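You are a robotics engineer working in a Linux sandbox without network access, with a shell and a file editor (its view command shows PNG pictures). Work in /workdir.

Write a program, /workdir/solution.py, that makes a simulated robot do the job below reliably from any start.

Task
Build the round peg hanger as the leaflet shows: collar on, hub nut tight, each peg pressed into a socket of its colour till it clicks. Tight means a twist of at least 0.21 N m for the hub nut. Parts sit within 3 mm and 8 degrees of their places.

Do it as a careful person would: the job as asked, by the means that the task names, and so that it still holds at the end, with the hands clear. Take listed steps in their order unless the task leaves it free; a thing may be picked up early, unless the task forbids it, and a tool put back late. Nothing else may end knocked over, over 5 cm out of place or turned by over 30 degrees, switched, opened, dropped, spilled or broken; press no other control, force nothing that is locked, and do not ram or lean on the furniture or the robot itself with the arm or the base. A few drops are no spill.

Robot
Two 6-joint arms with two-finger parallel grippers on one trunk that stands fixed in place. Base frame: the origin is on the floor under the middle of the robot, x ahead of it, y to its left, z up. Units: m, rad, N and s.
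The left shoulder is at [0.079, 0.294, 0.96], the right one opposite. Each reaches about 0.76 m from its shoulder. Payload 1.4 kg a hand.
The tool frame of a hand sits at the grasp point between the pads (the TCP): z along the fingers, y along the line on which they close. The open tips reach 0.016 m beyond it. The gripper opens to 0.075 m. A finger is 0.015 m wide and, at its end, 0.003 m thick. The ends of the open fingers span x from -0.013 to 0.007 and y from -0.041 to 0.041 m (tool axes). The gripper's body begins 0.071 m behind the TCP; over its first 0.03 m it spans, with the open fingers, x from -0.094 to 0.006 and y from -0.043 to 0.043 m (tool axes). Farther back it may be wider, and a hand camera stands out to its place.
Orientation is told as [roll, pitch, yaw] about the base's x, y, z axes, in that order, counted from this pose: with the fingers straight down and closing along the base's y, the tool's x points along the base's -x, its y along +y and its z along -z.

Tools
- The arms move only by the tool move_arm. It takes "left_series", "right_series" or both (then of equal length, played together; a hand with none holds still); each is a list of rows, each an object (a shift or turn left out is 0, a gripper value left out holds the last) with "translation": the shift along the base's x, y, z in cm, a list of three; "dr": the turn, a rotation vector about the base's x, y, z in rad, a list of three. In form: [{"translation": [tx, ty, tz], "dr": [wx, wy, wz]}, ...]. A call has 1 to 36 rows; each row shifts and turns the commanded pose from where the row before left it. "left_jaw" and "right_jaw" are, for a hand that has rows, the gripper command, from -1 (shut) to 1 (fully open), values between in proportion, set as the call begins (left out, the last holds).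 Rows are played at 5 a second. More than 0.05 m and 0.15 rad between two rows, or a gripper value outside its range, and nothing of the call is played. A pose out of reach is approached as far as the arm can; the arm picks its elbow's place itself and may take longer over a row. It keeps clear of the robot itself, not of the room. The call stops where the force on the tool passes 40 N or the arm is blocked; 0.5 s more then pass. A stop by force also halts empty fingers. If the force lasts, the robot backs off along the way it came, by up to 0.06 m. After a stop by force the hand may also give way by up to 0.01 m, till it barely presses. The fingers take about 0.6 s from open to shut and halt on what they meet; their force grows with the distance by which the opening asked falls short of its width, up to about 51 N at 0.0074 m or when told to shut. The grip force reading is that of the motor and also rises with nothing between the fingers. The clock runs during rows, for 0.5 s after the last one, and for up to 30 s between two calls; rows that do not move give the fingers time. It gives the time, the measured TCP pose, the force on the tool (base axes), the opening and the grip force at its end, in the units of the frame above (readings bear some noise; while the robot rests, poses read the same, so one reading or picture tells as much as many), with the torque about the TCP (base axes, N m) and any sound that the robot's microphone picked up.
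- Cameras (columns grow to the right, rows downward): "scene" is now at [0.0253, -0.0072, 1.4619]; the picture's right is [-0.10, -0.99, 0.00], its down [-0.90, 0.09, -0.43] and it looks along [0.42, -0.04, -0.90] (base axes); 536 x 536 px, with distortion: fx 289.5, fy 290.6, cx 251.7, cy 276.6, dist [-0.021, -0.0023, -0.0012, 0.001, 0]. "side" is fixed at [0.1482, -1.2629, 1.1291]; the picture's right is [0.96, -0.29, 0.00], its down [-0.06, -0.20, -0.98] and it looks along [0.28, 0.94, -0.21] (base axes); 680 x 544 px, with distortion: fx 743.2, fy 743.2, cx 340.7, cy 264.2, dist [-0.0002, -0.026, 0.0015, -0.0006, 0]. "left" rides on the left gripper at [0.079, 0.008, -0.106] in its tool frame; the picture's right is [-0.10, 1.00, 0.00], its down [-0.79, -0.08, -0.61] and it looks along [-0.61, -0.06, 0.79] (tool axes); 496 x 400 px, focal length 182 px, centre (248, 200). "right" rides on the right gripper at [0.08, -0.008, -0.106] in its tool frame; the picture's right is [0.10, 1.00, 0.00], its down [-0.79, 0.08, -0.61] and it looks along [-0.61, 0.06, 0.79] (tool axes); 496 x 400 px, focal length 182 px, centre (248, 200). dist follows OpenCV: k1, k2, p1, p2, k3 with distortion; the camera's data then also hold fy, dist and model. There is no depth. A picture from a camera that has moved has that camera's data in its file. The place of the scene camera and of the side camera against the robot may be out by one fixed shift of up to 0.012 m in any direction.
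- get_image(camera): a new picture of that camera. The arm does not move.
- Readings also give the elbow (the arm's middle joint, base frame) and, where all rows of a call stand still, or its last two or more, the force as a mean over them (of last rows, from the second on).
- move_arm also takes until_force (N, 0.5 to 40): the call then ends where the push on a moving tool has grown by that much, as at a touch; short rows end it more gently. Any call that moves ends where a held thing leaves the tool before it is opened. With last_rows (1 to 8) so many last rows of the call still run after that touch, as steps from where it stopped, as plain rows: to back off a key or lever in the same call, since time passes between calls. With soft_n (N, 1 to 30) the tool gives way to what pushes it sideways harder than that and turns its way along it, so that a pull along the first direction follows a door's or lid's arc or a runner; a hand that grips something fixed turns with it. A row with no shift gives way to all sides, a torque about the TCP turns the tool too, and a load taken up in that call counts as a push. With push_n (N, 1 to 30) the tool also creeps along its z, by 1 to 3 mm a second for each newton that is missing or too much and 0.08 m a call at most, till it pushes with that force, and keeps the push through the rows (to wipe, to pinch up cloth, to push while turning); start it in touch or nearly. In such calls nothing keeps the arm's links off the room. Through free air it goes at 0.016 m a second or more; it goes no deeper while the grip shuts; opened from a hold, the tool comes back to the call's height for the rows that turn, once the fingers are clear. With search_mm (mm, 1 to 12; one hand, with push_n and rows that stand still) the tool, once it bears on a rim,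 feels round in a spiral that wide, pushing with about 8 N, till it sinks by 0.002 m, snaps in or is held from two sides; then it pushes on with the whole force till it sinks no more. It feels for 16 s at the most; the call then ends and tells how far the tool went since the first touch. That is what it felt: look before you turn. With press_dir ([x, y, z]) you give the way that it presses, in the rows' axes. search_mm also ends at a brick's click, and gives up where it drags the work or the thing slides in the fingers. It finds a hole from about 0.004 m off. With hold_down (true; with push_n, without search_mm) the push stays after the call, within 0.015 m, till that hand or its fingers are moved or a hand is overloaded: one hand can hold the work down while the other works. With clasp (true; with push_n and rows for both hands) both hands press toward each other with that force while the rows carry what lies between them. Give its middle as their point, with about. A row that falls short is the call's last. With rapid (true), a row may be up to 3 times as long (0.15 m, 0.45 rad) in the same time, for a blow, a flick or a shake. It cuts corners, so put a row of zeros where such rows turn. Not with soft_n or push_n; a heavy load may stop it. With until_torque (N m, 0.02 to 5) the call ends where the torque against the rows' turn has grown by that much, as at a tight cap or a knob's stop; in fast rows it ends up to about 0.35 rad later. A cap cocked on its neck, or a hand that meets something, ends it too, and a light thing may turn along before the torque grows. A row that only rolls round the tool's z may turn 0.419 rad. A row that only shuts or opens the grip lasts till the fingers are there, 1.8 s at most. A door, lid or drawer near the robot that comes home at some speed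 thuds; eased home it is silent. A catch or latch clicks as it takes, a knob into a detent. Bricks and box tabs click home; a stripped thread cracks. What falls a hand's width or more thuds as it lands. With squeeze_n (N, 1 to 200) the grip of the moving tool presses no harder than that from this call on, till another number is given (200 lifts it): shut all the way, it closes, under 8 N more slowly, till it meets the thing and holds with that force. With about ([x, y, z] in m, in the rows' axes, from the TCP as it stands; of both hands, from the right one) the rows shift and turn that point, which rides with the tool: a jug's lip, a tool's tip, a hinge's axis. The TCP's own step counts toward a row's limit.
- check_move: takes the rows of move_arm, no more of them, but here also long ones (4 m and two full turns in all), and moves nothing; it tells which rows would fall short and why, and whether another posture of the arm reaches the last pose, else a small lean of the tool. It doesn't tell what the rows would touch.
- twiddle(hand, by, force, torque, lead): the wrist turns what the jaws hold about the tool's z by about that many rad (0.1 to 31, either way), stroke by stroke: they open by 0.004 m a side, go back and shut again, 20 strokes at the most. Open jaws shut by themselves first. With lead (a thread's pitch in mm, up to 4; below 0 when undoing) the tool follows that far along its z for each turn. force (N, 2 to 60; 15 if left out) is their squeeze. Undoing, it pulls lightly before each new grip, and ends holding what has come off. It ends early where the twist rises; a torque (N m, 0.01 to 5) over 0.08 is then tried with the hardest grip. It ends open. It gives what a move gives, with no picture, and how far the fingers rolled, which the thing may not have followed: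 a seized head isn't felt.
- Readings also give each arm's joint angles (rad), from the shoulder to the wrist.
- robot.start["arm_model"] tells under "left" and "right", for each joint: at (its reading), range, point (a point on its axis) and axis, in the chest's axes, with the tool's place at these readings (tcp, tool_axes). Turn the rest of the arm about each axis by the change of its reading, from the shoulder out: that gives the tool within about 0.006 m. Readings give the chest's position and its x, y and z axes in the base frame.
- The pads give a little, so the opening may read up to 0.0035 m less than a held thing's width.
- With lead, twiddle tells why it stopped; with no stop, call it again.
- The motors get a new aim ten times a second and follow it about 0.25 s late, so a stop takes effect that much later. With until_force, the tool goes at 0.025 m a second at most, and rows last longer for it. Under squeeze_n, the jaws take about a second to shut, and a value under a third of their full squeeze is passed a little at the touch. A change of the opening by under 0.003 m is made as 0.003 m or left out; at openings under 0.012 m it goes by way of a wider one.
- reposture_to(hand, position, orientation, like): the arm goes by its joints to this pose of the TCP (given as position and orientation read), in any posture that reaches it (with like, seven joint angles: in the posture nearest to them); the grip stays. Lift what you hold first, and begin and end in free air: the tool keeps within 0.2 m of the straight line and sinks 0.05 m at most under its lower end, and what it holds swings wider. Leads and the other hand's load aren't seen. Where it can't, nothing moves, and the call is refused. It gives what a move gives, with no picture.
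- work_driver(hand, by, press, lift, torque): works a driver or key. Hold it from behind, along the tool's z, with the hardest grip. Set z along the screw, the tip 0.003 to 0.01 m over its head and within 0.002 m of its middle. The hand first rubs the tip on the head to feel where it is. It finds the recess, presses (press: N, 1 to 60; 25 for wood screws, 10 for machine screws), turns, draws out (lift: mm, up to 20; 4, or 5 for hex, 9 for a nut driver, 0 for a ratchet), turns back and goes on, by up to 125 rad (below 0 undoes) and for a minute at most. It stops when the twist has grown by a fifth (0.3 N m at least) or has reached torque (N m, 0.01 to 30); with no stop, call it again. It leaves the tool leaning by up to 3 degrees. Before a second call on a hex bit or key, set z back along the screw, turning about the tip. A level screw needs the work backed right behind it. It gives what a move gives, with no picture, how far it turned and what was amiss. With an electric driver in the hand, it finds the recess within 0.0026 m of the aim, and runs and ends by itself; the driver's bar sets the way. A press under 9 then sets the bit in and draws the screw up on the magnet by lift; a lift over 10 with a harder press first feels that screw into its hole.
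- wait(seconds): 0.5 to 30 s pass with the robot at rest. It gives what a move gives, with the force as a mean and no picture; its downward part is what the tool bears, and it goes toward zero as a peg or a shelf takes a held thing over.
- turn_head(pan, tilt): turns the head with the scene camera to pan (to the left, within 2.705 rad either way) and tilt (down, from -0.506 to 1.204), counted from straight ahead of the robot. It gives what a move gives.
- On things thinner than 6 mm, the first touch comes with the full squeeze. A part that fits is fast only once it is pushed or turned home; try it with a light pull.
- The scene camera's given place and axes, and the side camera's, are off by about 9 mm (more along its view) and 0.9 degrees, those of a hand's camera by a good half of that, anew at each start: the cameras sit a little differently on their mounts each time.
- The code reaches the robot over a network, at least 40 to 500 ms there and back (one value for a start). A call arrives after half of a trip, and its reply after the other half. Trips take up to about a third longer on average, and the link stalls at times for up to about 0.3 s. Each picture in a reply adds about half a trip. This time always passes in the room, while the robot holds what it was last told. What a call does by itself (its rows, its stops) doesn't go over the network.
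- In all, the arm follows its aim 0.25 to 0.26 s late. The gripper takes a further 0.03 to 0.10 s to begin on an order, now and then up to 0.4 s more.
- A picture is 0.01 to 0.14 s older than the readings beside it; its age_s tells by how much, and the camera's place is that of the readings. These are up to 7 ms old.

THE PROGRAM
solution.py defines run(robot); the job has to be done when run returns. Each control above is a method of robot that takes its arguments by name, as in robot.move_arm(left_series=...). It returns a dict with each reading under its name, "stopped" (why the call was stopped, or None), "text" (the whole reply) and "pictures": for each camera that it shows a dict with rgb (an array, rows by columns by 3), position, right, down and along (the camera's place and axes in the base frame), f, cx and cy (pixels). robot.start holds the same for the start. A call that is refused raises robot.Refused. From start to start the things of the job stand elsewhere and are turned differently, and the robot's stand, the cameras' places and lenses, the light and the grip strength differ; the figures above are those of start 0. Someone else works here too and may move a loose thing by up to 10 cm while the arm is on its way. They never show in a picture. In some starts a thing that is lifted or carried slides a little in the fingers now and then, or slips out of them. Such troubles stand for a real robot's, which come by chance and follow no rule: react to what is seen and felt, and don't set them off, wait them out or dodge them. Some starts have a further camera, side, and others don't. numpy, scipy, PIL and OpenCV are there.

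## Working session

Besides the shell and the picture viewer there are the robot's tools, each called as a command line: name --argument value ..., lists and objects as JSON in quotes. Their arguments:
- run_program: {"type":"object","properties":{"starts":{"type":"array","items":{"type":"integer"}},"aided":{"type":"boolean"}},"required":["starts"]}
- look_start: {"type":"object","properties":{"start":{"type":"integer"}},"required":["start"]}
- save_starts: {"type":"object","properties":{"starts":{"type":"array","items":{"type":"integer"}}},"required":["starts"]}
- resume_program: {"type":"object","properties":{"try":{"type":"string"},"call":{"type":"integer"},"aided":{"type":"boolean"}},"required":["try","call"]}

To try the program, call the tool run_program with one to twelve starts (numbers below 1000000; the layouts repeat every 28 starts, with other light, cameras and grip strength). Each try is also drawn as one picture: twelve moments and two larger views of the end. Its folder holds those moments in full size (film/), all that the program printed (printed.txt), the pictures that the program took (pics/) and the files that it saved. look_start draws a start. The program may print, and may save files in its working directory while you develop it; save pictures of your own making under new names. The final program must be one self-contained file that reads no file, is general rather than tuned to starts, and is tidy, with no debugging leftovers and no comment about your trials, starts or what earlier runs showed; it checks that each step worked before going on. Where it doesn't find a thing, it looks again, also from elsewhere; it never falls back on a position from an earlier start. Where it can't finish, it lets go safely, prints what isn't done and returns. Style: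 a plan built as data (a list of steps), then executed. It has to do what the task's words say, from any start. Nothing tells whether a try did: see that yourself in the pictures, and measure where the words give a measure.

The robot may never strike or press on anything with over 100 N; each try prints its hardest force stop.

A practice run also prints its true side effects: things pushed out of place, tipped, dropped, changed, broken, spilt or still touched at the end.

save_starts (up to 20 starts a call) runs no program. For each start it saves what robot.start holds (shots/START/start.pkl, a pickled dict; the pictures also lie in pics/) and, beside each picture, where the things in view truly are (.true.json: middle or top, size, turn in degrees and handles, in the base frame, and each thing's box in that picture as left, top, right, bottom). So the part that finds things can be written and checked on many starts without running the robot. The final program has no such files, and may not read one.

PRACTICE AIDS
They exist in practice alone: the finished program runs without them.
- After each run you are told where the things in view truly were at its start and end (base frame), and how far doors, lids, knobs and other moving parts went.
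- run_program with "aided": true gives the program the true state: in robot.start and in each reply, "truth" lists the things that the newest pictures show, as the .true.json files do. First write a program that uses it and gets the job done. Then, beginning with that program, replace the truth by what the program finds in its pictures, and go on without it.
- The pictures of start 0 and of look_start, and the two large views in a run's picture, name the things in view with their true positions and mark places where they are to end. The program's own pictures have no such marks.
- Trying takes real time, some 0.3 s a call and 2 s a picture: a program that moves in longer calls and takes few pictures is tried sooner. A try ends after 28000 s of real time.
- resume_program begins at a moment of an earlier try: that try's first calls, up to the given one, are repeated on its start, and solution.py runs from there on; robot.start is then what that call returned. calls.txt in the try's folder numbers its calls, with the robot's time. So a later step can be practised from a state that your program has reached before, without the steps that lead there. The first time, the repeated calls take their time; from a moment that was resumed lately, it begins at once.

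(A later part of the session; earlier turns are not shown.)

```bash
cd /workdir && ./build.sh && cp -r src src_022 && cat src/5_arm.py src/6_plan.py && cat build.sh
```

```text
1836 solution.py
# ---------------------------------------------------------------- moving an arm

STIFFNESS = np.array([80.0, 80, 80, 10, 10, 10])
# A joint's give under load, in the motor and behind it; and how far friction holds it back.
GIVE = 1 / STIFFNESS + 1 / np.array([2000.0, 2000, 2000, 80, 80, 80])
LAG = np.array([4.0, 11, 10, 6, 7, 6]) / 1000
BACKLASH = np.array([0.004, 0, 0, 0, 0, 0])
ROW_SHIFT, ROW_TURN, MOST_ROWS = 0.046, 0.14, 36
SPARE_STRETCH = 0.003


class Arm:
    """One arm: its command (aim), its readings (q) and what its camera has told about their error."""

    def __init__(self, robot, hand):
        self.robot, self.hand = robot, hand
        self.take(robot.start)
        self.aim, self.in_step, self.opening, self.heard = self.q.copy(), False, FULL_OPENING, ''
        self.lag, self.way = np.array([LAG, LAG]), np.zeros(6)
        self.offset, self.bend, self.checked, self.failed_at = np.zeros(3), np.zeros(6), False, []
        self.mount = self.told_mount = inv(View(robot.start['pictures'][hand]).told) @ read_pose(robot.start, hand)

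    def take(self, reply):
        self.reply = reply
        self.q = read_joints(reply, self.hand)
        self.width = reply[self.hand + '_width']

    def view(self):
        return View(self.robot.get_image(camera=self.hand)['pictures'][self.hand])

    def fit_mount(self, view):
        """How far the camera sits off its told place on the hand, from the open fingers' outline, and how far to trust that."""
        def scene(poses):
            return [(finger_solids(self.width), poses[0], [0]), (HAND_BODY, poses[0], [])], poses
        steps = spread(0.0135, 0.0015)
        start = self.told_mount @ match_outline(view, scene([self.told_mount])[0], 0, self.told_mount, grid(steps, steps, steps, [0], [0], [0]))[0]
        (mount,), found, sought = fit_poses(view, scene, [start], [[0.004] * 3 + [0.002] * 3], (3, 2.5, 2, 2), [self.told_mount])
        return untwist(inv(self.told_mount) @ mount), (found[0] / (sought[0] + 1)) ** 8

    def find_mount(self):
        fits, weights = zip(self.fit_mount(View(self.robot.start['pictures'][self.hand])), self.fit_mount(self.view()))
        note('mounts', np.array(fits)[:, :3].ravel() * 1000, np.array(weights) ** .125 * 100)  # DEV
        self.mount = self.told_mount @ twist(np.average(fits, axis=0, weights=np.add(weights, 1e-9)))

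    def tool(self, q=None):
        """The tool's true pose."""
        return shift(self.offset) @ forward(self.hand, (self.q if q is None else q) + self.bend)

    def motors(self, T):
        """The readings at which the tool truly is at T, and the stretch that is then left over."""
        q, spare = inverse(self.hand, shift(-self.offset) @ T, SPARE_STRETCH)
        return q - self.bend, spare

    def correct(self, T):
        """Takes in that the tool truly is at T."""
        forearm = joint_frames(self.hand, self.q * [1, 1, 1, 0, 0, 0])[-1]
        self.bend[3:] = wrist_angles(inv(forearm) @ T @ inv(FLANGE)) - self.q[3:]
        self.offset = self.offset + T[:3, 3] - self.tool()[:3, 3]
        self.checked = True

    def give(self, q, force, point):
        """How far the commands must lead the joints for a point of the tool to press down with this force."""
        return -force * jacobian(self.hand, q + self.bend, point)[..., 2] * GIVE

    def light_force(self, depth, point):
        """The force that would sink a point of the tool this far if nothing bore it."""
        return depth / (jacobian(self.hand, self.q + self.bend, point)[:, 2] ** 2 @ GIVE)

    def play(self, aims, opening=None, check=False):
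        """Plays joint commands as rows, and raises Trouble if they would not be, or were not, followed to the end."""
        self.opening = self.opening if opening is None else opening
        steps, last, self.heard = [], self.aim, ''
        for aim in np.clip(aims, LOW + 0.02, HIGH - 0.02):
            x = step_between(forward(self.hand, last), forward(self.hand, aim))
            count = int(max(norm(x[:3]) / ROW_SHIFT, norm(x[3:]) / ROW_TURN)) + 1
            steps += list(np.linspace(last, aim, count + 1)[1:])
            last = aim
        for i in range(0, len(steps), MOST_ROWS):
            some = steps[i:i + MOST_ROWS]
            poses = forward(self.hand, np.array([self.aim] + some))
            rows = {self.hand + '_series': [{'translation': (100 * x[:3]).tolist(), 'dr': x[3:].tolist()} for x in map(step_between, poses, poses[1:])]}
            if check and any('fall short' in key for key in self.robot.check_move(**rows)):
                raise Trouble('the %s arm has no room to press there' % self.hand)
            self.take(self.robot.move_arm(**rows, **{self.hand + '_jaw': 2 * self.opening / FULL_OPENING - 1}))
            self.aim = some[-1]
            self.heard += self.reply.get('heard', '')
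            fault = self.reply['stopped'] or next((key for key in self.reply if 'out of reach' in key), None)
            if fault:
                self.aim, self.in_step = self.q.copy(), False
                raise Trouble(fault)

    def grip(self):
        self.play([self.aim] * 3, 0)

    def let_go(self, opening):
        """Opens the fingers, but first takes any load off the arm, which would else spring forward."""
        if norm(step_between(forward(self.hand, self.q), forward(self.hand, self.aim))[:3]) > 0.018:
            self.play([self.q] * 2)
        self.play([self.q] * 3, opening)

    def twist_felt(self):
        return self.reply[self.hand + '_ft_torque'][2]

    def jump(self, T):
        """Goes to a pose by the joints, which also puts the robot's command in step with the aim."""
        q = self.motors(T)[0]
        T = forward(self.hand, q)
        angles = Rotation.from_matrix((T @ DOWN)[:3, :3]).as_euler('xyz')
        self.take(self.robot.reposture_to(hand=self.hand, position=T[:3, 3].tolist(), orientation=angles.tolist()))
        self.aim, self.in_step = (self.q.copy(), False) if self.reply['stopped'] else (q, True)

    def line(self, A, B, step, straight=True):
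        """Tool poses along a move that starts and ends gently: straight, or as the joints swing."""
        qa, qb = self.motors(A)[0], self.motors(B)[0]
        count = int(1.4 * max(norm(B[:3, 3] - A[:3, 3]) / step, np.abs(qb - qa)[3:].max() / 0.13)) + 1
        t = np.arange(1, count + 1)[:, None] / count
        t = t - 0.4 * np.sin(2 * np.pi * t) / (2 * np.pi)
        poses = self.tool(qa + (qb - qa) * t)
        if straight:
            poses[:, :3, 3] = A[:3, 3] + (B[:3, 3] - A[:3, 3]) * t
        return poses

    def led(self, path):
        """Commands for a path of joint angles. A joint that moves is led by what its friction holds back; one that rests is eased."""
        aims, last = [], self.q
        for q in path:
            moves = np.abs(q - last) > 0.0004
            self.way, last = np.where(moves, np.sign(q - last), self.way), np.where(moves, q, last)
            aims.append(q + self.way * (np.where(self.way > 0, self.lag[1], self.lag[0]) - 0.7 * LAG * (last == self.q)))
        return np.array(aims)

    def glide(self, path, opening=None):
        """Follows a path of joint angles through free air, and learns the friction from where it ends."""
        moved = np.abs(np.array(path) - self.q).max(0) > 0.001
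        self.play(self.led(path), opening)
        for j in np.flatnonzero(moved):
            side = int(self.way[j] > 0)
            seen = np.clip(self.way[j] * (self.aim[j] - self.q[j]), -0.7 * LAG[j], 2.8 * LAG[j])
            self.lag[side, j] += 0.7 * (seen - self.lag[side, j])

    def travel(self, poses, opening=None, step=0.04):
        path = np.vstack([self.line(A, B, step) for A, B in zip([self.tool()] + poses, poses)])
        self.glide(self.motors(path)[0], opening)

    def miss(self, T, point):
        return apply(T, point) - apply(self.tool(), point)

    def nudge(self, T, point, height=0.001):
        """One short move that brings a point of the tool to where T puts it. Joints that would do more harm than good stay put."""
        goal = self.motors(T)[0]
        J = jacobian(self.hand, goal + self.bend, point) / [0.0003, 0.0003, height, 0.02, 0.02, 0.03]
        used = np.array(list(itertools.product((0, 1), repeat=6)))
        A = used[:, :, None] * J
        left = (goal - self.q) @ J
        steps = np.linalg.solve(A @ A.swapaxes(1, 2) + np.eye(6), (A @ left)[..., None])[..., 0]
        doubt = np.where(np.sign(steps) == self.way, 0.15 * LAG, 0.35 * LAG + BACKLASH) * used
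        step = steps[np.argmin(((steps @ J - left) ** 2).sum(1) + doubt ** 2 @ (J ** 2).sum(1))]
        count = int(norm(self.miss(T, point)) / 0.012) + 1
        self.glide(np.linspace(self.q, self.q + step, count + 1)[1:])

    def settle(self, T, point, across, height, tries=4):
        """Nudges till the point is within the given distances of its place, as far as the readings tell."""
        for _ in range(tries):
            miss = self.miss(T, point)
            if norm(miss[:2]) < across and abs(miss[2]) < height:
                return
            self.nudge(T, point, height / 1.5)
            note('nudge', miss * 1000, '->', self.miss(T, point) * 1000)  # DEV

    def slant(self, point):
        """How a point of the tool shifts, and the joints turn, for each metre that the shoulder alone lifts it."""
        shifts = jacobian(self.hand, self.q + self.bend, point)[1, :3]
        return shifts / shifts[2], np.eye(6)[1] / shifts[2]

    def press(self, poses, forces, point):
        """Moves through tool poses while a point of the tool bears down with the given forces."""
        path = self.motors(np.array(poses))[0]
        self.play(self.led(path) + self.give(path, np.reshape(forces, (-1, 1)), point), check=np.max(forces) > 10)


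# ---------------------------------------------------------------- choosing how to hold a part

TILTS = np.radians(np.r_[-180:-50:10, -50:70:5, 70:180:10])
BACKDROP_X = 0.178


def hold_at(height, face, tilt, pad):
    """The tool's pose in a part's frame, with a point of the pads on the part's axis."""
    return up(height) @ rz(face) @ ry(-np.asarray(tilt)) @ DOWN @ shift(-pad)


def holds_of(shape):
    """The ways to hold a part, and how awkward each one is in itself."""
    pad, face, tilt = grid(range(len(shape.pads)), shape.faces, TILTS).T
    return (hold_at(shape.grip_z, face, tilt, shape.pads[pad.astype(int)]),
            np.minimum(0.5 * ((tilt - shape.easy_tilt) / 0.6) ** 2, 3) + (face != 0) + 4 * pad)


def pinch(margin, least, wanted):
    """A cost that is nothing with a wide margin, 1 with the least one and endless beyond."""
    return np.where(margin < least, np.inf, ramp(margin, wanted, least) ** 2)


def plate_gap(points):
    return (np.abs(points) - PLATE_CORNER).max(-1)


def body_gap(arm, points):
    """How far points of a hand are from the robot's base and from the other arm."""
    columns = [np.maximum(norm(points[..., :2] - arm_base(hand)[:2], axis=-1) - COLUMN_RADIUS * (1 if hand == arm.hand else 2),
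                          points[..., 2] - COLUMN_Z) for hand in SIDE]
    return np.min(columns + [plate_gap(points)], axis=0)


class Room:
    """What a hand has to keep clear of."""

    def __init__(self, work, without=None):
        self.bench = work.bench
        balls = [apply(work.bench, BENCH_BALLS), apply(work.frame('wheel'), WHEEL_BALLS)]
        balls += [apply(work.where(part), part.shape.balls) for part in work.parts if part.on in ('bench', 'wheel') and part is not without]
        self.balls = cKDTree(np.vstack(balls))

    def gaps(self, points):
        """For points in the base frame, the gap to the things around and the one to the top below."""
        P = apply(inv(self.bench), points)
        x, _, z = np.moveaxis(P, -1, 0)
        things = self.balls.query(points, distance_upper_bound=0.04)[0] - BALL
        backdrop = np.maximum(BACKDROP_X - x, (z - 0.06 - 1.5 * (x - BACKDROP_X)) / 1.8)
        return np.minimum(things, backdrop), z - floor_at(P)

    def cost(self, arm, T, opening, force=0.0, rise=0.03):
        """How tight it is for an arm to stand at each of these tool poses, to press there and to rise from there."""
        shape, T = T.shape[:-2], T.reshape(-1, 4, 4)
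        q, spare = arm.motors(T)
        cost = (pinch(np.minimum(spare, arm.motors(up(rise) @ T)[1]), 0.003, 0.04)
                + pinch(np.minimum(q - LOW, HIGH - q).min(1), 0.1, 0.35))
        ok = np.flatnonzero(cost < np.inf)
        hand = hand_points(opening)
        pressing = q[ok] + arm.give(q[ok], force, np.array([0, 0, 0.03]))
        cost[ok] += (pinch(body_gap(arm, apply(forward(arm.hand, pressing), hand)).min(1), 0.002, 0.02)
                     + pinch(np.minimum(pressing - LOW, HIGH - pressing).min(1), 0.03, 0.1))
        ok = np.flatnonzero(cost < np.inf)
        things, floor = self.gaps(apply(T[ok], hand))
        tips = hand[:, 2] > -0.02
        cost[ok] += (2 * pinch(np.minimum(things, np.where(tips, 1, floor - 0.005)).min(1), 0.003, 0.018)
                     + pinch(floor.min(1), 0.0005, 0.003))
        for failed in arm.failed_at:
            cost += 3 * ramp(norm(apply(T, hand[::9]) - apply(failed, hand[::9]), axis=2).mean(1), 0.04, 0.01)
        return cost.reshape(shape)

    def view_cost(self, eyes, spot, earlier):
        """How badly a spot shows from each of these places: hidden, from too steep or too flat, or as in an earlier sight."""
        ends = apply(self.bench, disc(0.012, 0.004, 0.016, *spot[:2], sides=4) + [0, 0, floor_at(spot)])
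        lines = eyes[:, None] - ends
        lines /= norm(lines, axis=2, keepdims=True)
        points = ends[:, None] + lines[:, :, None] * np.arange(0.004, 0.18, 0.008)[:, None]
        hidden = (np.min([*self.gaps(points), plate_gap(points)], axis=0) < 0).any(2)
        cost = 6 * hidden.mean(1) + ((np.arccos(lines[:, 0, 2]) - 0.65) / 0.4) ** 2
        for sight in earlier:
            line = (self.bench @ inv(sight.poses[0]))[:3, 3] - ends[0]
            cost += 5 * ramp(lines[:, 0] @ line / norm(line), 0.3, 1)
        return cost

    def best_spins(self, arm, shape, places, holds, force=0.0, watched=True):
        """For each place of a part and each hold: the least cost over the turns that leave the part alike, and that turn."""
        places = np.array(places)
        T = places[:, None, None] @ shape.spins[:, None] @ holds
        cost = self.cost(arm, T, shape.opening, force)
        if watched:
            ok = np.nonzero(cost < np.inf)
            eyes, spots = apply(T[ok], CAMERA), apply(places, shape.middle / 2)[ok[0]]
            line = eyes + (spots - eyes) * np.linspace(0, 0.75, 16)[:, None, None]
            cost[ok] += 2 * ramp(self.gaps(line)[0].min(0), 0.005, -0.003)
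        return cost.min(1), shape.spins[cost.argmin(1)]


#!/bin/bash
# build.sh [extra files]: dev build;  build.sh final: the tidy file
cd /workdir
if [ "$1" = final ]; then cat src/[1-9]_*.py | grep -v '# DEV$' > solution.py
else cat src/[1-9]_*.py "$@" dev/sol.py src/debug.py > solution.py; fi
python3 -m py_compile solution.py && wc -l solution.py
```

run_program --starts '[140,144,154,161,147,149,160,165,142,166]' --aided true

```text
start 140: the program ran to its end; ended at 1106 s after 729 calls; force stops 2, the hardest at 40 N; side effects: none; picture: runs/022_start140/film.png
truly, at the start (base frame, m): hub collar middle [0.459, 0.07, 0.756], turned 108.0 degrees; hub nut middle [0.595, -0.477, 0.756], turned 36.0 degrees; hanger peg middle [0.465, 0.122, 0.785], turned -90.0 degrees; hanger peg middle [0.465, -0.377, 0.785], turned -90.0 degrees; hanger peg middle [0.545, 0.232, 0.785], turned -90.0 degrees; hanger peg middle [0.465, 0.177, 0.785], turned -90.0 degrees; hanger peg middle [0.465, -0.432, 0.785], turned -90.0 degrees; hanger peg middle [0.545, 0.122, 0.785], turned -90.0 degrees; hanger peg middle [0.465, 0.232, 0.785], turned -90.0 degrees; hanger peg middle [0.465, -0.322, 0.785], turned -90.0 degrees; hanger peg middle [0.545, -0.377, 0.785], turned -90.0 degrees; hanger peg middle [0.545, 0.177, 0.785], turned -90.0 degrees; hanger peg middle [0.545, -0.432, 0.785], turned -90.0 degrees; hanger peg middle [0.545, -0.322, 0.785], turned -90.0 degrees; large hanger peg middle [0.625, 0.122, 0.792], turned -90.0 degrees; large hanger peg middle [0.625, 0.177, 0.792], turned -90.0 degrees
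truly, at the end (base frame, m): hub collar middle [0.529, -0.103, 0.768], turned 77.0 degrees; hub nut middle [0.528, -0.103, 0.784], turned 50.0 degrees; hanger peg middle [0.656, -0.105, 0.79], turned -91.0 degrees; hanger peg middle [0.416, -0.165, 0.789], turned -91.0 degrees; hanger peg middle [0.418, -0.038, 0.789], turned -92.0 degrees; hanger peg middle [0.526, -0.231, 0.789], turned -91.0 degrees; hanger peg middle [0.591, -0.215, 0.789], turned -91.0 degrees; hanger peg middle [0.594, 0.007, 0.789], turned -92.0 degrees; hanger peg middle [0.4, -0.101, 0.789], turned -91.0 degrees; hanger peg middle [0.64, -0.041, 0.79], turned -91.0 degrees; hanger peg middle [0.638, -0.169, 0.789], turned -91.0 degrees; hanger peg middle [0.53, 0.025, 0.789], turned -91.0 degrees; hanger peg middle [0.466, 0.009, 0.789], turned -91.0 degrees; hanger peg middle [0.463, -0.213, 0.789], turned -91.0 degrees; large hanger peg middle [0.469, -0.136, 0.797], turned -92.0 degrees; large hanger peg middle [0.529, -0.035, 0.797], turned -91.0 degrees
The hanger is built.
calls 729 sim s 1106.2 real s 2189

start 144: the program ran to its end; ended at 1070 s after 869 calls; force stops 1, the hardest at 40 N; side effects: none; picture: runs/022_start144/film.png
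truly, at the start (base frame, m): hub collar middle [0.428, 0.168, 0.756], turned -90.0 degrees; hub nut middle [0.42, -0.286, 0.756], turned -115.0 degrees; hanger peg middle [0.465, 0.222, 0.785], turned -90.0 degrees; hanger peg middle [0.465, -0.277, 0.785], turned -90.0 degrees; hanger peg middle [0.545, 0.332, 0.785], turned -90.0 degrees; hanger peg middle [0.465, 0.277, 0.785], turned -90.0 degrees; hanger peg middle [0.465, -0.332, 0.785], turned -90.0 degrees; hanger peg middle [0.545, 0.222, 0.785], turned -90.0 degrees; hanger peg middle [0.465, 0.332, 0.785], turned -90.0 degrees; hanger peg middle [0.465, -0.222, 0.785], turned -90.0 degrees; hanger peg middle [0.545, -0.277, 0.785], turned -90.0 degrees; hanger peg middle [0.545, 0.277, 0.785], turned -90.0 degrees; hanger peg middle [0.545, -0.332, 0.785], turned -90.0 degrees; hanger peg middle [0.545, -0.222, 0.785], turned -90.0 degrees; large hanger peg middle [0.625, 0.222, 0.792], turned -90.0 degrees; large hanger peg middle [0.625, 0.277, 0.792], turned -90.0 degrees
truly, at the end (base frame, m): hub collar middle [0.545, 0.012, 0.768], turned 103.0 degrees; hub nut middle [0.545, 0.012, 0.784], turned -110.0 degrees; hanger peg middle [0.558, 0.139, 0.789], turned -96.0 degrees; hanger peg middle [0.429, -0.041, 0.789], turned -95.0 degrees; hanger peg middle [0.619, 0.116, 0.789], turned -96.0 degrees; hanger peg middle [0.418, 0.025, 0.789], turned -97.0 degrees; hanger peg middle [0.598, -0.105, 0.789], turned -96.0 degrees; hanger peg middle [0.441, 0.086, 0.789], turned -95.0 degrees; hanger peg middle [0.533, -0.115, 0.79], turned -95.0 degrees; hanger peg middle [0.493, 0.129, 0.789], turned -96.0 degrees; hanger peg middle [0.471, -0.092, 0.789], turned -96.0 degrees; hanger peg middle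 [0.672, -0.001, 0.79], turned -95.0 degrees; hanger peg middle [0.662, 0.064, 0.789], turned -96.0 degrees; hanger peg middle [0.649, -0.063, 0.789], turned -96.0 degrees; large hanger peg middle [0.607, 0.04, 0.797], turned -96.0 degrees; large hanger peg middle [0.552, 0.08, 0.797], turned -95.0 degrees
The hanger is built.
calls 869 sim s 1069.7 real s 2129

start 154: the program ran to its end; ended at 900 s after 716 calls; force stops 0; side effects: none; picture: runs/022_start154/film.png
truly, at the start (base frame, m): hub collar middle [0.215, 0.125, 0.756], turned 95.0 degrees; hub nut middle [0.288, -0.439, 0.752], turned -163.0 degrees; hanger peg middle [0.265, 0.172, 0.785], turned -90.0 degrees; hanger peg middle [0.265, -0.327, 0.785], turned -90.0 degrees; hanger peg middle [0.345, 0.282, 0.785], turned -90.0 degrees; hanger peg middle [0.265, 0.227, 0.785], turned -90.0 degrees; hanger peg middle [0.265, -0.382, 0.785], turned -90.0 degrees; hanger peg middle [0.345, 0.172, 0.785], turned -90.0 degrees; hanger peg middle [0.265, 0.282, 0.785], turned -90.0 degrees; hanger peg middle [0.265, -0.272, 0.785], turned -90.0 degrees; hanger peg middle [0.345, -0.327, 0.785], turned -90.0 degrees; hanger peg middle [0.345, 0.227, 0.785], turned -90.0 degrees; hanger peg middle [0.345, -0.382, 0.785], turned -90.0 degrees; hanger peg middle [0.345, -0.272, 0.785], turned -90.0 degrees; large hanger peg middle [0.425, 0.172, 0.792], turned -90.0 degrees; large hanger peg middle [0.425, 0.227, 0.792], turned -90.0 degrees
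truly, at the end (base frame, m): hub collar middle [0.339, -0.053, 0.768], turned -143.0 degrees; hub nut middle [0.339, -0.053, 0.784], turned -36.0 degrees; hanger peg middle [0.34, -0.181, 0.789], turned -90.0 degrees; hanger peg middle [0.404, -0.164, 0.789], turned -89.0 degrees; hanger peg middle [0.402, 0.058, 0.789], turned -90.0 degrees; hanger peg middle [0.338, 0.075, 0.789], turned -90.0 degrees; hanger peg middle [0.274, 0.057, 0.789], turned -90.0 degrees; hanger peg middle [0.228, 0.01, 0.789], turned -90.0 degrees; hanger peg middle [0.211, -0.055, 0.789], turned 91.0 degrees; hanger peg middle [0.229, -0.118, 0.789], turned -89.0 degrees; hanger peg middle [0.276, -0.165, 0.789], turned -90.0 degrees; hanger peg middle [0.467, -0.052, 0.789], turned -89.0 degrees; hanger peg middle [0.449, 0.012, 0.789], turned -90.0 degrees; hanger peg middle [0.45, -0.116, 0.789], turned -89.0 degrees; large hanger peg middle [0.28, -0.088, 0.797], turned -90.0 degrees; large hanger peg middle [0.398, -0.019, 0.797], turned -90.0 degrees
The hanger is built.
calls 716 sim s 899.9 real s 1734

start 161: the program ran to its end; ended at 243 s after 92 calls; force stops 0; side effects: none; picture: runs/022_start161/film.png
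truly, at the start (base frame, m): hub collar middle [0.228, 0.018, 0.756], turned -90.0 degrees; hub nut middle [0.181, -0.353, 0.752], turned -88.0 degrees; hanger peg middle [0.265, 0.072, 0.785], turned -90.0 degrees; hanger peg middle [0.265, -0.427, 0.785], turned -90.0 degrees; hanger peg middle [0.345, 0.182, 0.785], turned -90.0 degrees; hanger peg middle [0.265, 0.127, 0.785], turned -90.0 degrees; hanger peg middle [0.265, -0.482, 0.785], turned -90.0 degrees; hanger peg middle [0.345, 0.072, 0.785], turned -90.0 degrees; hanger peg middle [0.265, 0.182, 0.785], turned -90.0 degrees; hanger peg middle [0.265, -0.372, 0.785], turned -90.0 degrees; hanger peg middle [0.345, -0.427, 0.785], turned -90.0 degrees; hanger peg middle [0.345, 0.127, 0.785], turned -90.0 degrees; hanger peg middle [0.345, -0.482, 0.785], turned -90.0 degrees; hanger peg middle [0.345, -0.372, 0.785], turned -90.0 degrees; large hanger peg middle [0.425, 0.072, 0.792], turned -90.0 degrees; large hanger peg middle [0.425, 0.127, 0.792], turned -90.0 degrees
truly, at the end (base frame, m): hub collar middle [0.34, -0.15, 0.768], turned 46.0 degrees; hub nut middle [0.181, -0.353, 0.752], turned -88.0 degrees; hanger peg middle [0.265, 0.072, 0.785], turned -90.0 degrees; hanger peg middle [0.265, -0.427, 0.785], turned -90.0 degrees; hanger peg middle [0.345, 0.182, 0.785], turned -90.0 degrees; hanger peg middle [0.265, 0.127, 0.785], turned -90.0 degrees; hanger peg middle [0.265, -0.482, 0.785], turned -90.0 degrees; hanger peg middle [0.345, 0.072, 0.785], turned -90.0 degrees; hanger peg middle [0.265, 0.182, 0.785], turned -90.0 degrees; hanger peg middle [0.265, -0.372, 0.785], turned -90.0 degrees; hanger peg middle [0.345, -0.427, 0.785], turned -90.0 degrees; hanger peg middle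 [0.345, 0.127, 0.785], turned -90.0 degrees; hanger peg middle [0.345, -0.482, 0.785], turned -90.0 degrees; hanger peg middle [0.345, -0.372, 0.785], turned -90.0 degrees; large hanger peg middle [0.425, 0.072, 0.792], turned -90.0 degrees; large hanger peg middle [0.425, 0.127, 0.792], turned -90.0 degrees
Not done: hub nut on, hub nut tight, white peg 1, white peg 2, white peg 3, white peg 4, white peg 5, white peg 6, red peg 1, red peg 2, red peg 3, red peg 4, yellow peg 1, yellow peg 2, yellow peg 3, yellow peg 4, blue peg 1, blue peg 2, blue peg 3, blue peg 4, hands clear
calls 92 sim s 243.1 real s 245

start 147: the program ran to its end; ended at 1180 s after 720 calls; force stops 0; side effects: none; picture: runs/022_start147/film.png
truly, at the start (base frame, m): hub collar middle [0.278, 0.168, 0.756], turned -90.0 degrees; hub nut middle [0.526, -0.396, 0.754], turned -3.0 degrees; hanger peg middle [0.315, 0.222, 0.785], turned -90.0 degrees; hanger peg middle [0.315, -0.277, 0.785], turned -90.0 degrees; hanger peg middle [0.395, 0.332, 0.785], turned -90.0 degrees; hanger peg middle [0.315, 0.277, 0.785], turned -90.0 degrees; hanger peg middle [0.315, -0.332, 0.785], turned -90.0 degrees; hanger peg middle [0.395, 0.222, 0.785], turned -90.0 degrees; hanger peg middle [0.315, 0.332, 0.785], turned -90.0 degrees; hanger peg middle [0.315, -0.222, 0.785], turned -90.0 degrees; hanger peg middle [0.395, -0.277, 0.785], turned -90.0 degrees; hanger peg middle [0.395, 0.277, 0.785], turned -90.0 degrees; hanger peg middle [0.395, -0.332, 0.785], turned -90.0 degrees; hanger peg middle [0.395, -0.222, 0.785], turned -90.0 degrees; large hanger peg middle [0.475, 0.222, 0.792], turned -90.0 degrees; large hanger peg middle [0.475, 0.277, 0.792], turned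 -90.0 degrees
truly, at the end (base frame, m): hub collar middle [0.389, -0.001, 0.768], turned 178.0 degrees; hub nut middle [0.389, -0.002, 0.784], turned 15.0 degrees; hanger peg middle [0.389, 0.126, 0.789], turned -90.0 degrees; hanger peg middle [0.325, 0.109, 0.789], turned -90.0 degrees; hanger peg middle [0.278, 0.062, 0.789], turned -90.0 degrees; hanger peg middle [0.517, -0.002, 0.789], turned -90.0 degrees; hanger peg middle [0.452, -0.113, 0.789], turned -90.0 degrees; hanger peg middle [0.453, 0.109, 0.789], turned -90.0 degrees; hanger peg middle [0.261, -0.001, 0.789], turned -90.0 degrees; hanger peg middle [0.278, -0.065, 0.789], turned -90.0 degrees; hanger peg middle [0.499, -0.066, 0.789], turned -90.0 degrees; hanger peg middle [0.388, -0.13, 0.789], turned -90.0 degrees; hanger peg middle [0.5, 0.062, 0.789], turned -90.0 degrees; hanger peg middle [0.324, -0.113, 0.789], turned -91.0 degrees; large hanger peg middle [0.389, -0.07, 0.797], turned -90.0 degrees; large hanger peg middle [0.448, 0.032, 0.797], turned -90.0 degrees
The hanger is built.
calls 720 sim s 1180.0 real s 2183

start 149: the program ran to its end; ended at 1185 s after 791 calls; force stops 0; side effects: none; picture: runs/022_start149/film.png
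truly, at the start (base frame, m): hub collar middle [0.574, 0.171, 0.756], turned -157.0 degrees; hub nut middle [0.32, -0.296, 0.754], turned -92.0 degrees; hanger peg middle [0.415, 0.222, 0.785], turned -90.0 degrees; hanger peg middle [0.415, -0.277, 0.785], turned -90.0 degrees; hanger peg middle [0.495, 0.332, 0.785], turned -90.0 degrees; hanger peg middle [0.415, 0.277, 0.785], turned -90.0 degrees; hanger peg middle [0.415, -0.332, 0.785], turned -90.0 degrees; hanger peg middle [0.495, 0.222, 0.785], turned -90.0 degrees; hanger peg middle [0.415, 0.332, 0.785], turned -90.0 degrees; hanger peg middle [0.415, -0.222, 0.785], turned -90.0 degrees; hanger peg middle [0.495, -0.277, 0.785], turned -90.0 degrees; hanger peg middle [0.495, 0.277, 0.785], turned -90.0 degrees; hanger peg middle [0.495, -0.332, 0.785], turned -90.0 degrees; hanger peg middle [0.495, -0.222, 0.785], turned -90.0 degrees; large hanger peg middle [0.575, 0.222, 0.792], turned -90.0 degrees; large hanger peg middle [0.575, 0.277, 0.792], turned -90.0 degrees
truly, at the end (base frame, m): hub collar middle [0.478, -0.006, 0.768], turned 64.0 degrees; hub nut middle [0.478, -0.006, 0.784], turned 74.0 degrees; hanger peg middle [0.484, 0.122, 0.789], turned -92.0 degrees; hanger peg middle [0.419, 0.108, 0.789], turned -93.0 degrees; hanger peg middle [0.547, 0.102, 0.789], turned -92.0 degrees; hanger peg middle [0.35, 0.0, 0.789], turned -92.0 degrees; hanger peg middle [0.536, -0.119, 0.789], turned -93.0 degrees; hanger peg middle [0.37, 0.064, 0.789], turned -92.0 degrees; hanger peg middle [0.606, -0.011, 0.789], turned -92.0 degrees; hanger peg middle [0.364, -0.064, 0.789], turned -93.0 degrees; hanger peg middle [0.585, -0.075, 0.789], turned -93.0 degrees; hanger peg middle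 [0.472, -0.133, 0.789], turned -92.0 degrees; hanger peg middle [0.591, 0.053, 0.789], turned -93.0 degrees; hanger peg middle [0.409, -0.113, 0.789], turned -93.0 degrees; large hanger peg middle [0.481, 0.062, 0.797], turned -93.0 degrees; large hanger peg middle [0.417, -0.037, 0.797], turned -92.0 degrees
The hanger is built.
calls 791 sim s 1185.1 real s 2252

start 160: the program ran to its end; ended at 902 s after 688 calls; force stops 0; side effects: none; picture: runs/022_start160/film.png
truly, at the start (base frame, m): hub collar middle [0.378, 0.218, 0.756], turned -90.0 degrees; hub nut middle [0.49, -0.341, 0.751], turned -135.0 degrees; hanger peg middle [0.415, 0.272, 0.785], turned -90.0 degrees; hanger peg middle [0.415, -0.227, 0.785], turned -90.0 degrees; hanger peg middle [0.495, 0.382, 0.785], turned -90.0 degrees; hanger peg middle [0.415, 0.327, 0.785], turned -90.0 degrees; hanger peg middle [0.415, -0.282, 0.785], turned -90.0 degrees; hanger peg middle [0.495, 0.272, 0.785], turned -90.0 degrees; hanger peg middle [0.415, 0.382, 0.785], turned -90.0 degrees; hanger peg middle [0.415, -0.172, 0.785], turned -90.0 degrees; hanger peg middle [0.495, -0.227, 0.785], turned -90.0 degrees; hanger peg middle [0.495, 0.327, 0.785], turned -90.0 degrees; hanger peg middle [0.495, -0.282, 0.785], turned -90.0 degrees; hanger peg middle [0.495, -0.172, 0.785], turned -90.0 degrees; large hanger peg middle [0.575, 0.272, 0.792], turned -90.0 degrees; large hanger peg middle [0.575, 0.327, 0.792], turned -90.0 degrees
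truly, at the end (base frame, m): hub collar middle [0.494, 0.049, 0.768], turned 90.0 degrees; hub nut middle [0.494, 0.049, 0.784], turned -9.0 degrees; hanger peg middle [0.493, 0.177, 0.789], turned -89.0 degrees; hanger peg middle [0.604, 0.114, 0.789], turned -90.0 degrees; hanger peg middle [0.382, 0.112, 0.789], turned -89.0 degrees; hanger peg middle [0.366, 0.048, 0.789], turned -90.0 degrees; hanger peg middle [0.384, -0.016, 0.789], turned -89.0 degrees; hanger peg middle [0.557, 0.16, 0.789], turned -89.0 degrees; hanger peg middle [0.495, -0.079, 0.789], turned -90.0 degrees; hanger peg middle [0.559, -0.061, 0.789], turned -89.0 degrees; hanger peg middle [0.431, -0.062, 0.789], turned -89.0 degrees; hanger peg middle [0.622, 0.05, 0.789], turned -89.0 degrees; hanger peg middle [0.429, 0.159, 0.789], turned -90.0 degrees; hanger peg middle [0.605, -0.014, 0.789], turned -89.0 degrees; large hanger peg middle [0.493, 0.117, 0.797], turned -89.0 degrees; large hanger peg middle [0.553, 0.083, 0.797], turned -90.0 degrees
The hanger is built.
calls 688 sim s 902.1 real s 1731

start 165: the program ran to its end; ended at 1437 s after 1398 calls; force stops 0; side effects: hanger nut is still touched; picture: runs/022_start165/film.png
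truly, at the start (base frame, m): hub collar middle [0.278, 0.018, 0.756], turned -90.0 degrees; hub nut middle [0.229, -0.327, 0.751], turned -77.0 degrees; hanger peg middle [0.315, 0.072, 0.785], turned -90.0 degrees; hanger peg middle [0.315, -0.427, 0.785], turned -90.0 degrees; hanger peg middle [0.395, 0.182, 0.785], turned -90.0 degrees; hanger peg middle [0.315, 0.127, 0.785], turned -90.0 degrees; hanger peg middle [0.315, -0.482, 0.785], turned -90.0 degrees; hanger peg middle [0.395, 0.072, 0.785], turned -90.0 degrees; hanger peg middle [0.315, 0.182, 0.785], turned -90.0 degrees; hanger peg middle [0.315, -0.372, 0.785], turned -90.0 degrees; hanger peg middle [0.395, -0.427, 0.785], turned -90.0 degrees; hanger peg middle [0.395, 0.127, 0.785], turned -90.0 degrees; hanger peg middle [0.395, -0.482, 0.785], turned -90.0 degrees; hanger peg middle [0.395, -0.372, 0.785], turned -90.0 degrees; large hanger peg middle [0.475, 0.072, 0.792], turned -90.0 degrees; large hanger peg middle [0.475, 0.127, 0.792], turned -90.0 degrees
truly, at the end (base frame, m): hub collar middle [0.333, -0.109, 0.768], turned -80.0 degrees; hub nut middle [0.239, -0.498, 0.981], turned -136.0 degrees; hanger peg middle [0.314, 0.073, 0.785], turned -90.0 degrees; hanger peg middle [0.314, -0.426, 0.785], turned -90.0 degrees; hanger peg middle [0.394, 0.183, 0.785], turned -90.0 degrees; hanger peg middle [0.314, 0.128, 0.785], turned -90.0 degrees; hanger peg middle [0.314, -0.481, 0.785], turned -90.0 degrees; hanger peg middle [0.394, 0.073, 0.785], turned -90.0 degrees; hanger peg middle [0.314, 0.183, 0.785], turned -90.0 degrees; hanger peg middle [0.314, -0.371, 0.785], turned -90.0 degrees; hanger peg middle [0.394, -0.426, 0.785], turned -90.0 degrees; hanger peg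 middle [0.394, 0.128, 0.785], turned -90.0 degrees; hanger peg middle [0.394, -0.481, 0.785], turned -90.0 degrees; hanger peg middle [0.394, -0.371, 0.785], turned -90.0 degrees; large hanger peg middle [0.474, 0.073, 0.792], turned -90.0 degrees; large hanger peg middle [0.474, 0.128, 0.792], turned -90.0 degrees
Not done: hub nut on, hub nut tight, white peg 1, white peg 2, white peg 3, white peg 4, white peg 5, white peg 6, red peg 1, red peg 2, red peg 3, red peg 4, yellow peg 1, yellow peg 2, yellow peg 3, yellow peg 4, blue peg 1, blue peg 2, blue peg 3, blue peg 4, hands clear
calls 1398 sim s 1437.2 real s 4734

start 142: the program ran to its end; ended at 999 s after 736 calls; force stops 0; side effects: none; picture: runs/022_start142/film.png
truly, at the start (base frame, m): hub collar middle [0.37, 0.222, 0.756], turned 69.0 degrees; hub nut middle [0.467, -0.164, 0.756], turned 89.0 degrees; hanger peg middle [0.415, 0.222, 0.785], turned -90.0 degrees; hanger peg middle [0.415, -0.277, 0.785], turned -90.0 degrees; hanger peg middle [0.495, 0.332, 0.785], turned -90.0 degrees; hanger peg middle [0.415, 0.277, 0.785], turned -90.0 degrees; hanger peg middle [0.415, -0.332, 0.785], turned -90.0 degrees; hanger peg middle [0.495, 0.222, 0.785], turned -90.0 degrees; hanger peg middle [0.415, 0.332, 0.785], turned -90.0 degrees; hanger peg middle [0.415, -0.222, 0.785], turned -90.0 degrees; hanger peg middle [0.495, -0.277, 0.785], turned -90.0 degrees; hanger peg middle [0.495, 0.277, 0.785], turned -90.0 degrees; hanger peg middle [0.495, -0.332, 0.785], turned -90.0 degrees; hanger peg middle [0.495, -0.222, 0.785], turned -90.0 degrees; large hanger peg middle [0.575, 0.222, 0.792], turned -90.0 degrees; large hanger peg middle [0.575, 0.277, 0.792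], turned -90.0 degrees
truly, at the end (base frame, m): hub collar middle [0.477, -0.006, 0.768], turned -93.0 degrees; hub nut middle [0.477, -0.005, 0.784], turned -76.0 degrees; hanger peg middle [0.483, 0.122, 0.789], turned -93.0 degrees; hanger peg middle [0.418, 0.108, 0.789], turned -92.0 degrees; hanger peg middle [0.546, 0.102, 0.789], turned -93.0 degrees; hanger peg middle [0.349, 0.0, 0.789], turned -92.0 degrees; hanger peg middle [0.364, -0.064, 0.789], turned -93.0 degrees; hanger peg middle [0.369, 0.063, 0.789], turned -92.0 degrees; hanger peg middle [0.471, -0.133, 0.789], turned -93.0 degrees; hanger peg middle [0.591, 0.053, 0.789], turned -92.0 degrees; hanger peg middle [0.585, -0.075, 0.789], turned -93.0 degrees; hanger peg middle [0.605, -0.011, 0.789], turned -92.0 degrees; hanger peg middle [0.536, -0.119, 0.789], turned -93.0 degrees; hanger peg middle [0.408, -0.113, 0.789], turned -93.0 degrees; large hanger peg middle [0.48, 0.062, 0.797], turned -93.0 degrees; large hanger peg middle [0.417, -0.037, 0.797], turned -92.0 degrees
The hanger is built.
calls 736 sim s 998.6 real s 1949

start 166: the program ran to its end; ended at 933 s after 738 calls; force stops 1, the hardest at 40 N; side effects: none; picture: runs/022_start166/film.png
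truly, at the start (base frame, m): hub collar middle [0.378, 0.118, 0.756], turned -90.0 degrees; hub nut middle [0.563, -0.223, 0.756], turned -92.0 degrees; hanger peg middle [0.415, 0.172, 0.785], turned -90.0 degrees; hanger peg middle [0.415, -0.327, 0.785], turned -90.0 degrees; hanger peg middle [0.495, 0.282, 0.785], turned -90.0 degrees; hanger peg middle [0.415, 0.227, 0.785], turned -90.0 degrees; hanger peg middle [0.415, -0.382, 0.785], turned -90.0 degrees; hanger peg middle [0.495, 0.172, 0.785], turned -90.0 degrees; hanger peg middle [0.415, 0.282, 0.785], turned -90.0 degrees; hanger peg middle [0.415, -0.272, 0.785], turned -90.0 degrees; hanger peg middle [0.495, -0.327, 0.785], turned -90.0 degrees; hanger peg middle [0.495, 0.227, 0.785], turned -90.0 degrees; hanger peg middle [0.495, -0.382, 0.785], turned -90.0 degrees; hanger peg middle [0.495, -0.272, 0.785], turned -90.0 degrees; large hanger peg middle [0.575, 0.172, 0.792], turned -90.0 degrees; large hanger peg middle [0.575, 0.227, 0.792], turned -90.0 degrees
truly, at the end (base frame, m): hub collar middle [0.481, -0.057, 0.768], turned 31.0 degrees; hub nut middle [0.481, -0.057, 0.784], turned -90.0 degrees; hanger peg middle [0.485, -0.185, 0.789], turned -87.0 degrees; hanger peg middle [0.372, -0.124, 0.789], turned -88.0 degrees; hanger peg middle [0.543, 0.056, 0.789], turned -89.0 degrees; hanger peg middle [0.353, -0.06, 0.789], turned -88.0 degrees; hanger peg middle [0.414, 0.052, 0.789], turned -88.0 degrees; hanger peg middle [0.369, 0.005, 0.789], turned -89.0 degrees; hanger peg middle [0.478, 0.071, 0.789], turned -89.0 degrees; hanger peg middle [0.59, 0.01, 0.789], turned -88.0 degrees; hanger peg middle [0.594, -0.118, 0.789], turned -88.0 degrees; hanger peg middle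 [0.609, -0.054, 0.789], turned -87.0 degrees; hanger peg middle [0.548, -0.166, 0.789], turned -89.0 degrees; hanger peg middle [0.42, -0.169, 0.789], turned -89.0 degrees; large hanger peg middle [0.423, -0.093, 0.797], turned -89.0 degrees; large hanger peg middle [0.421, -0.025, 0.797], turned -89.0 degrees
The hanger is built.
calls 738 sim s 932.5 real s 1860
```

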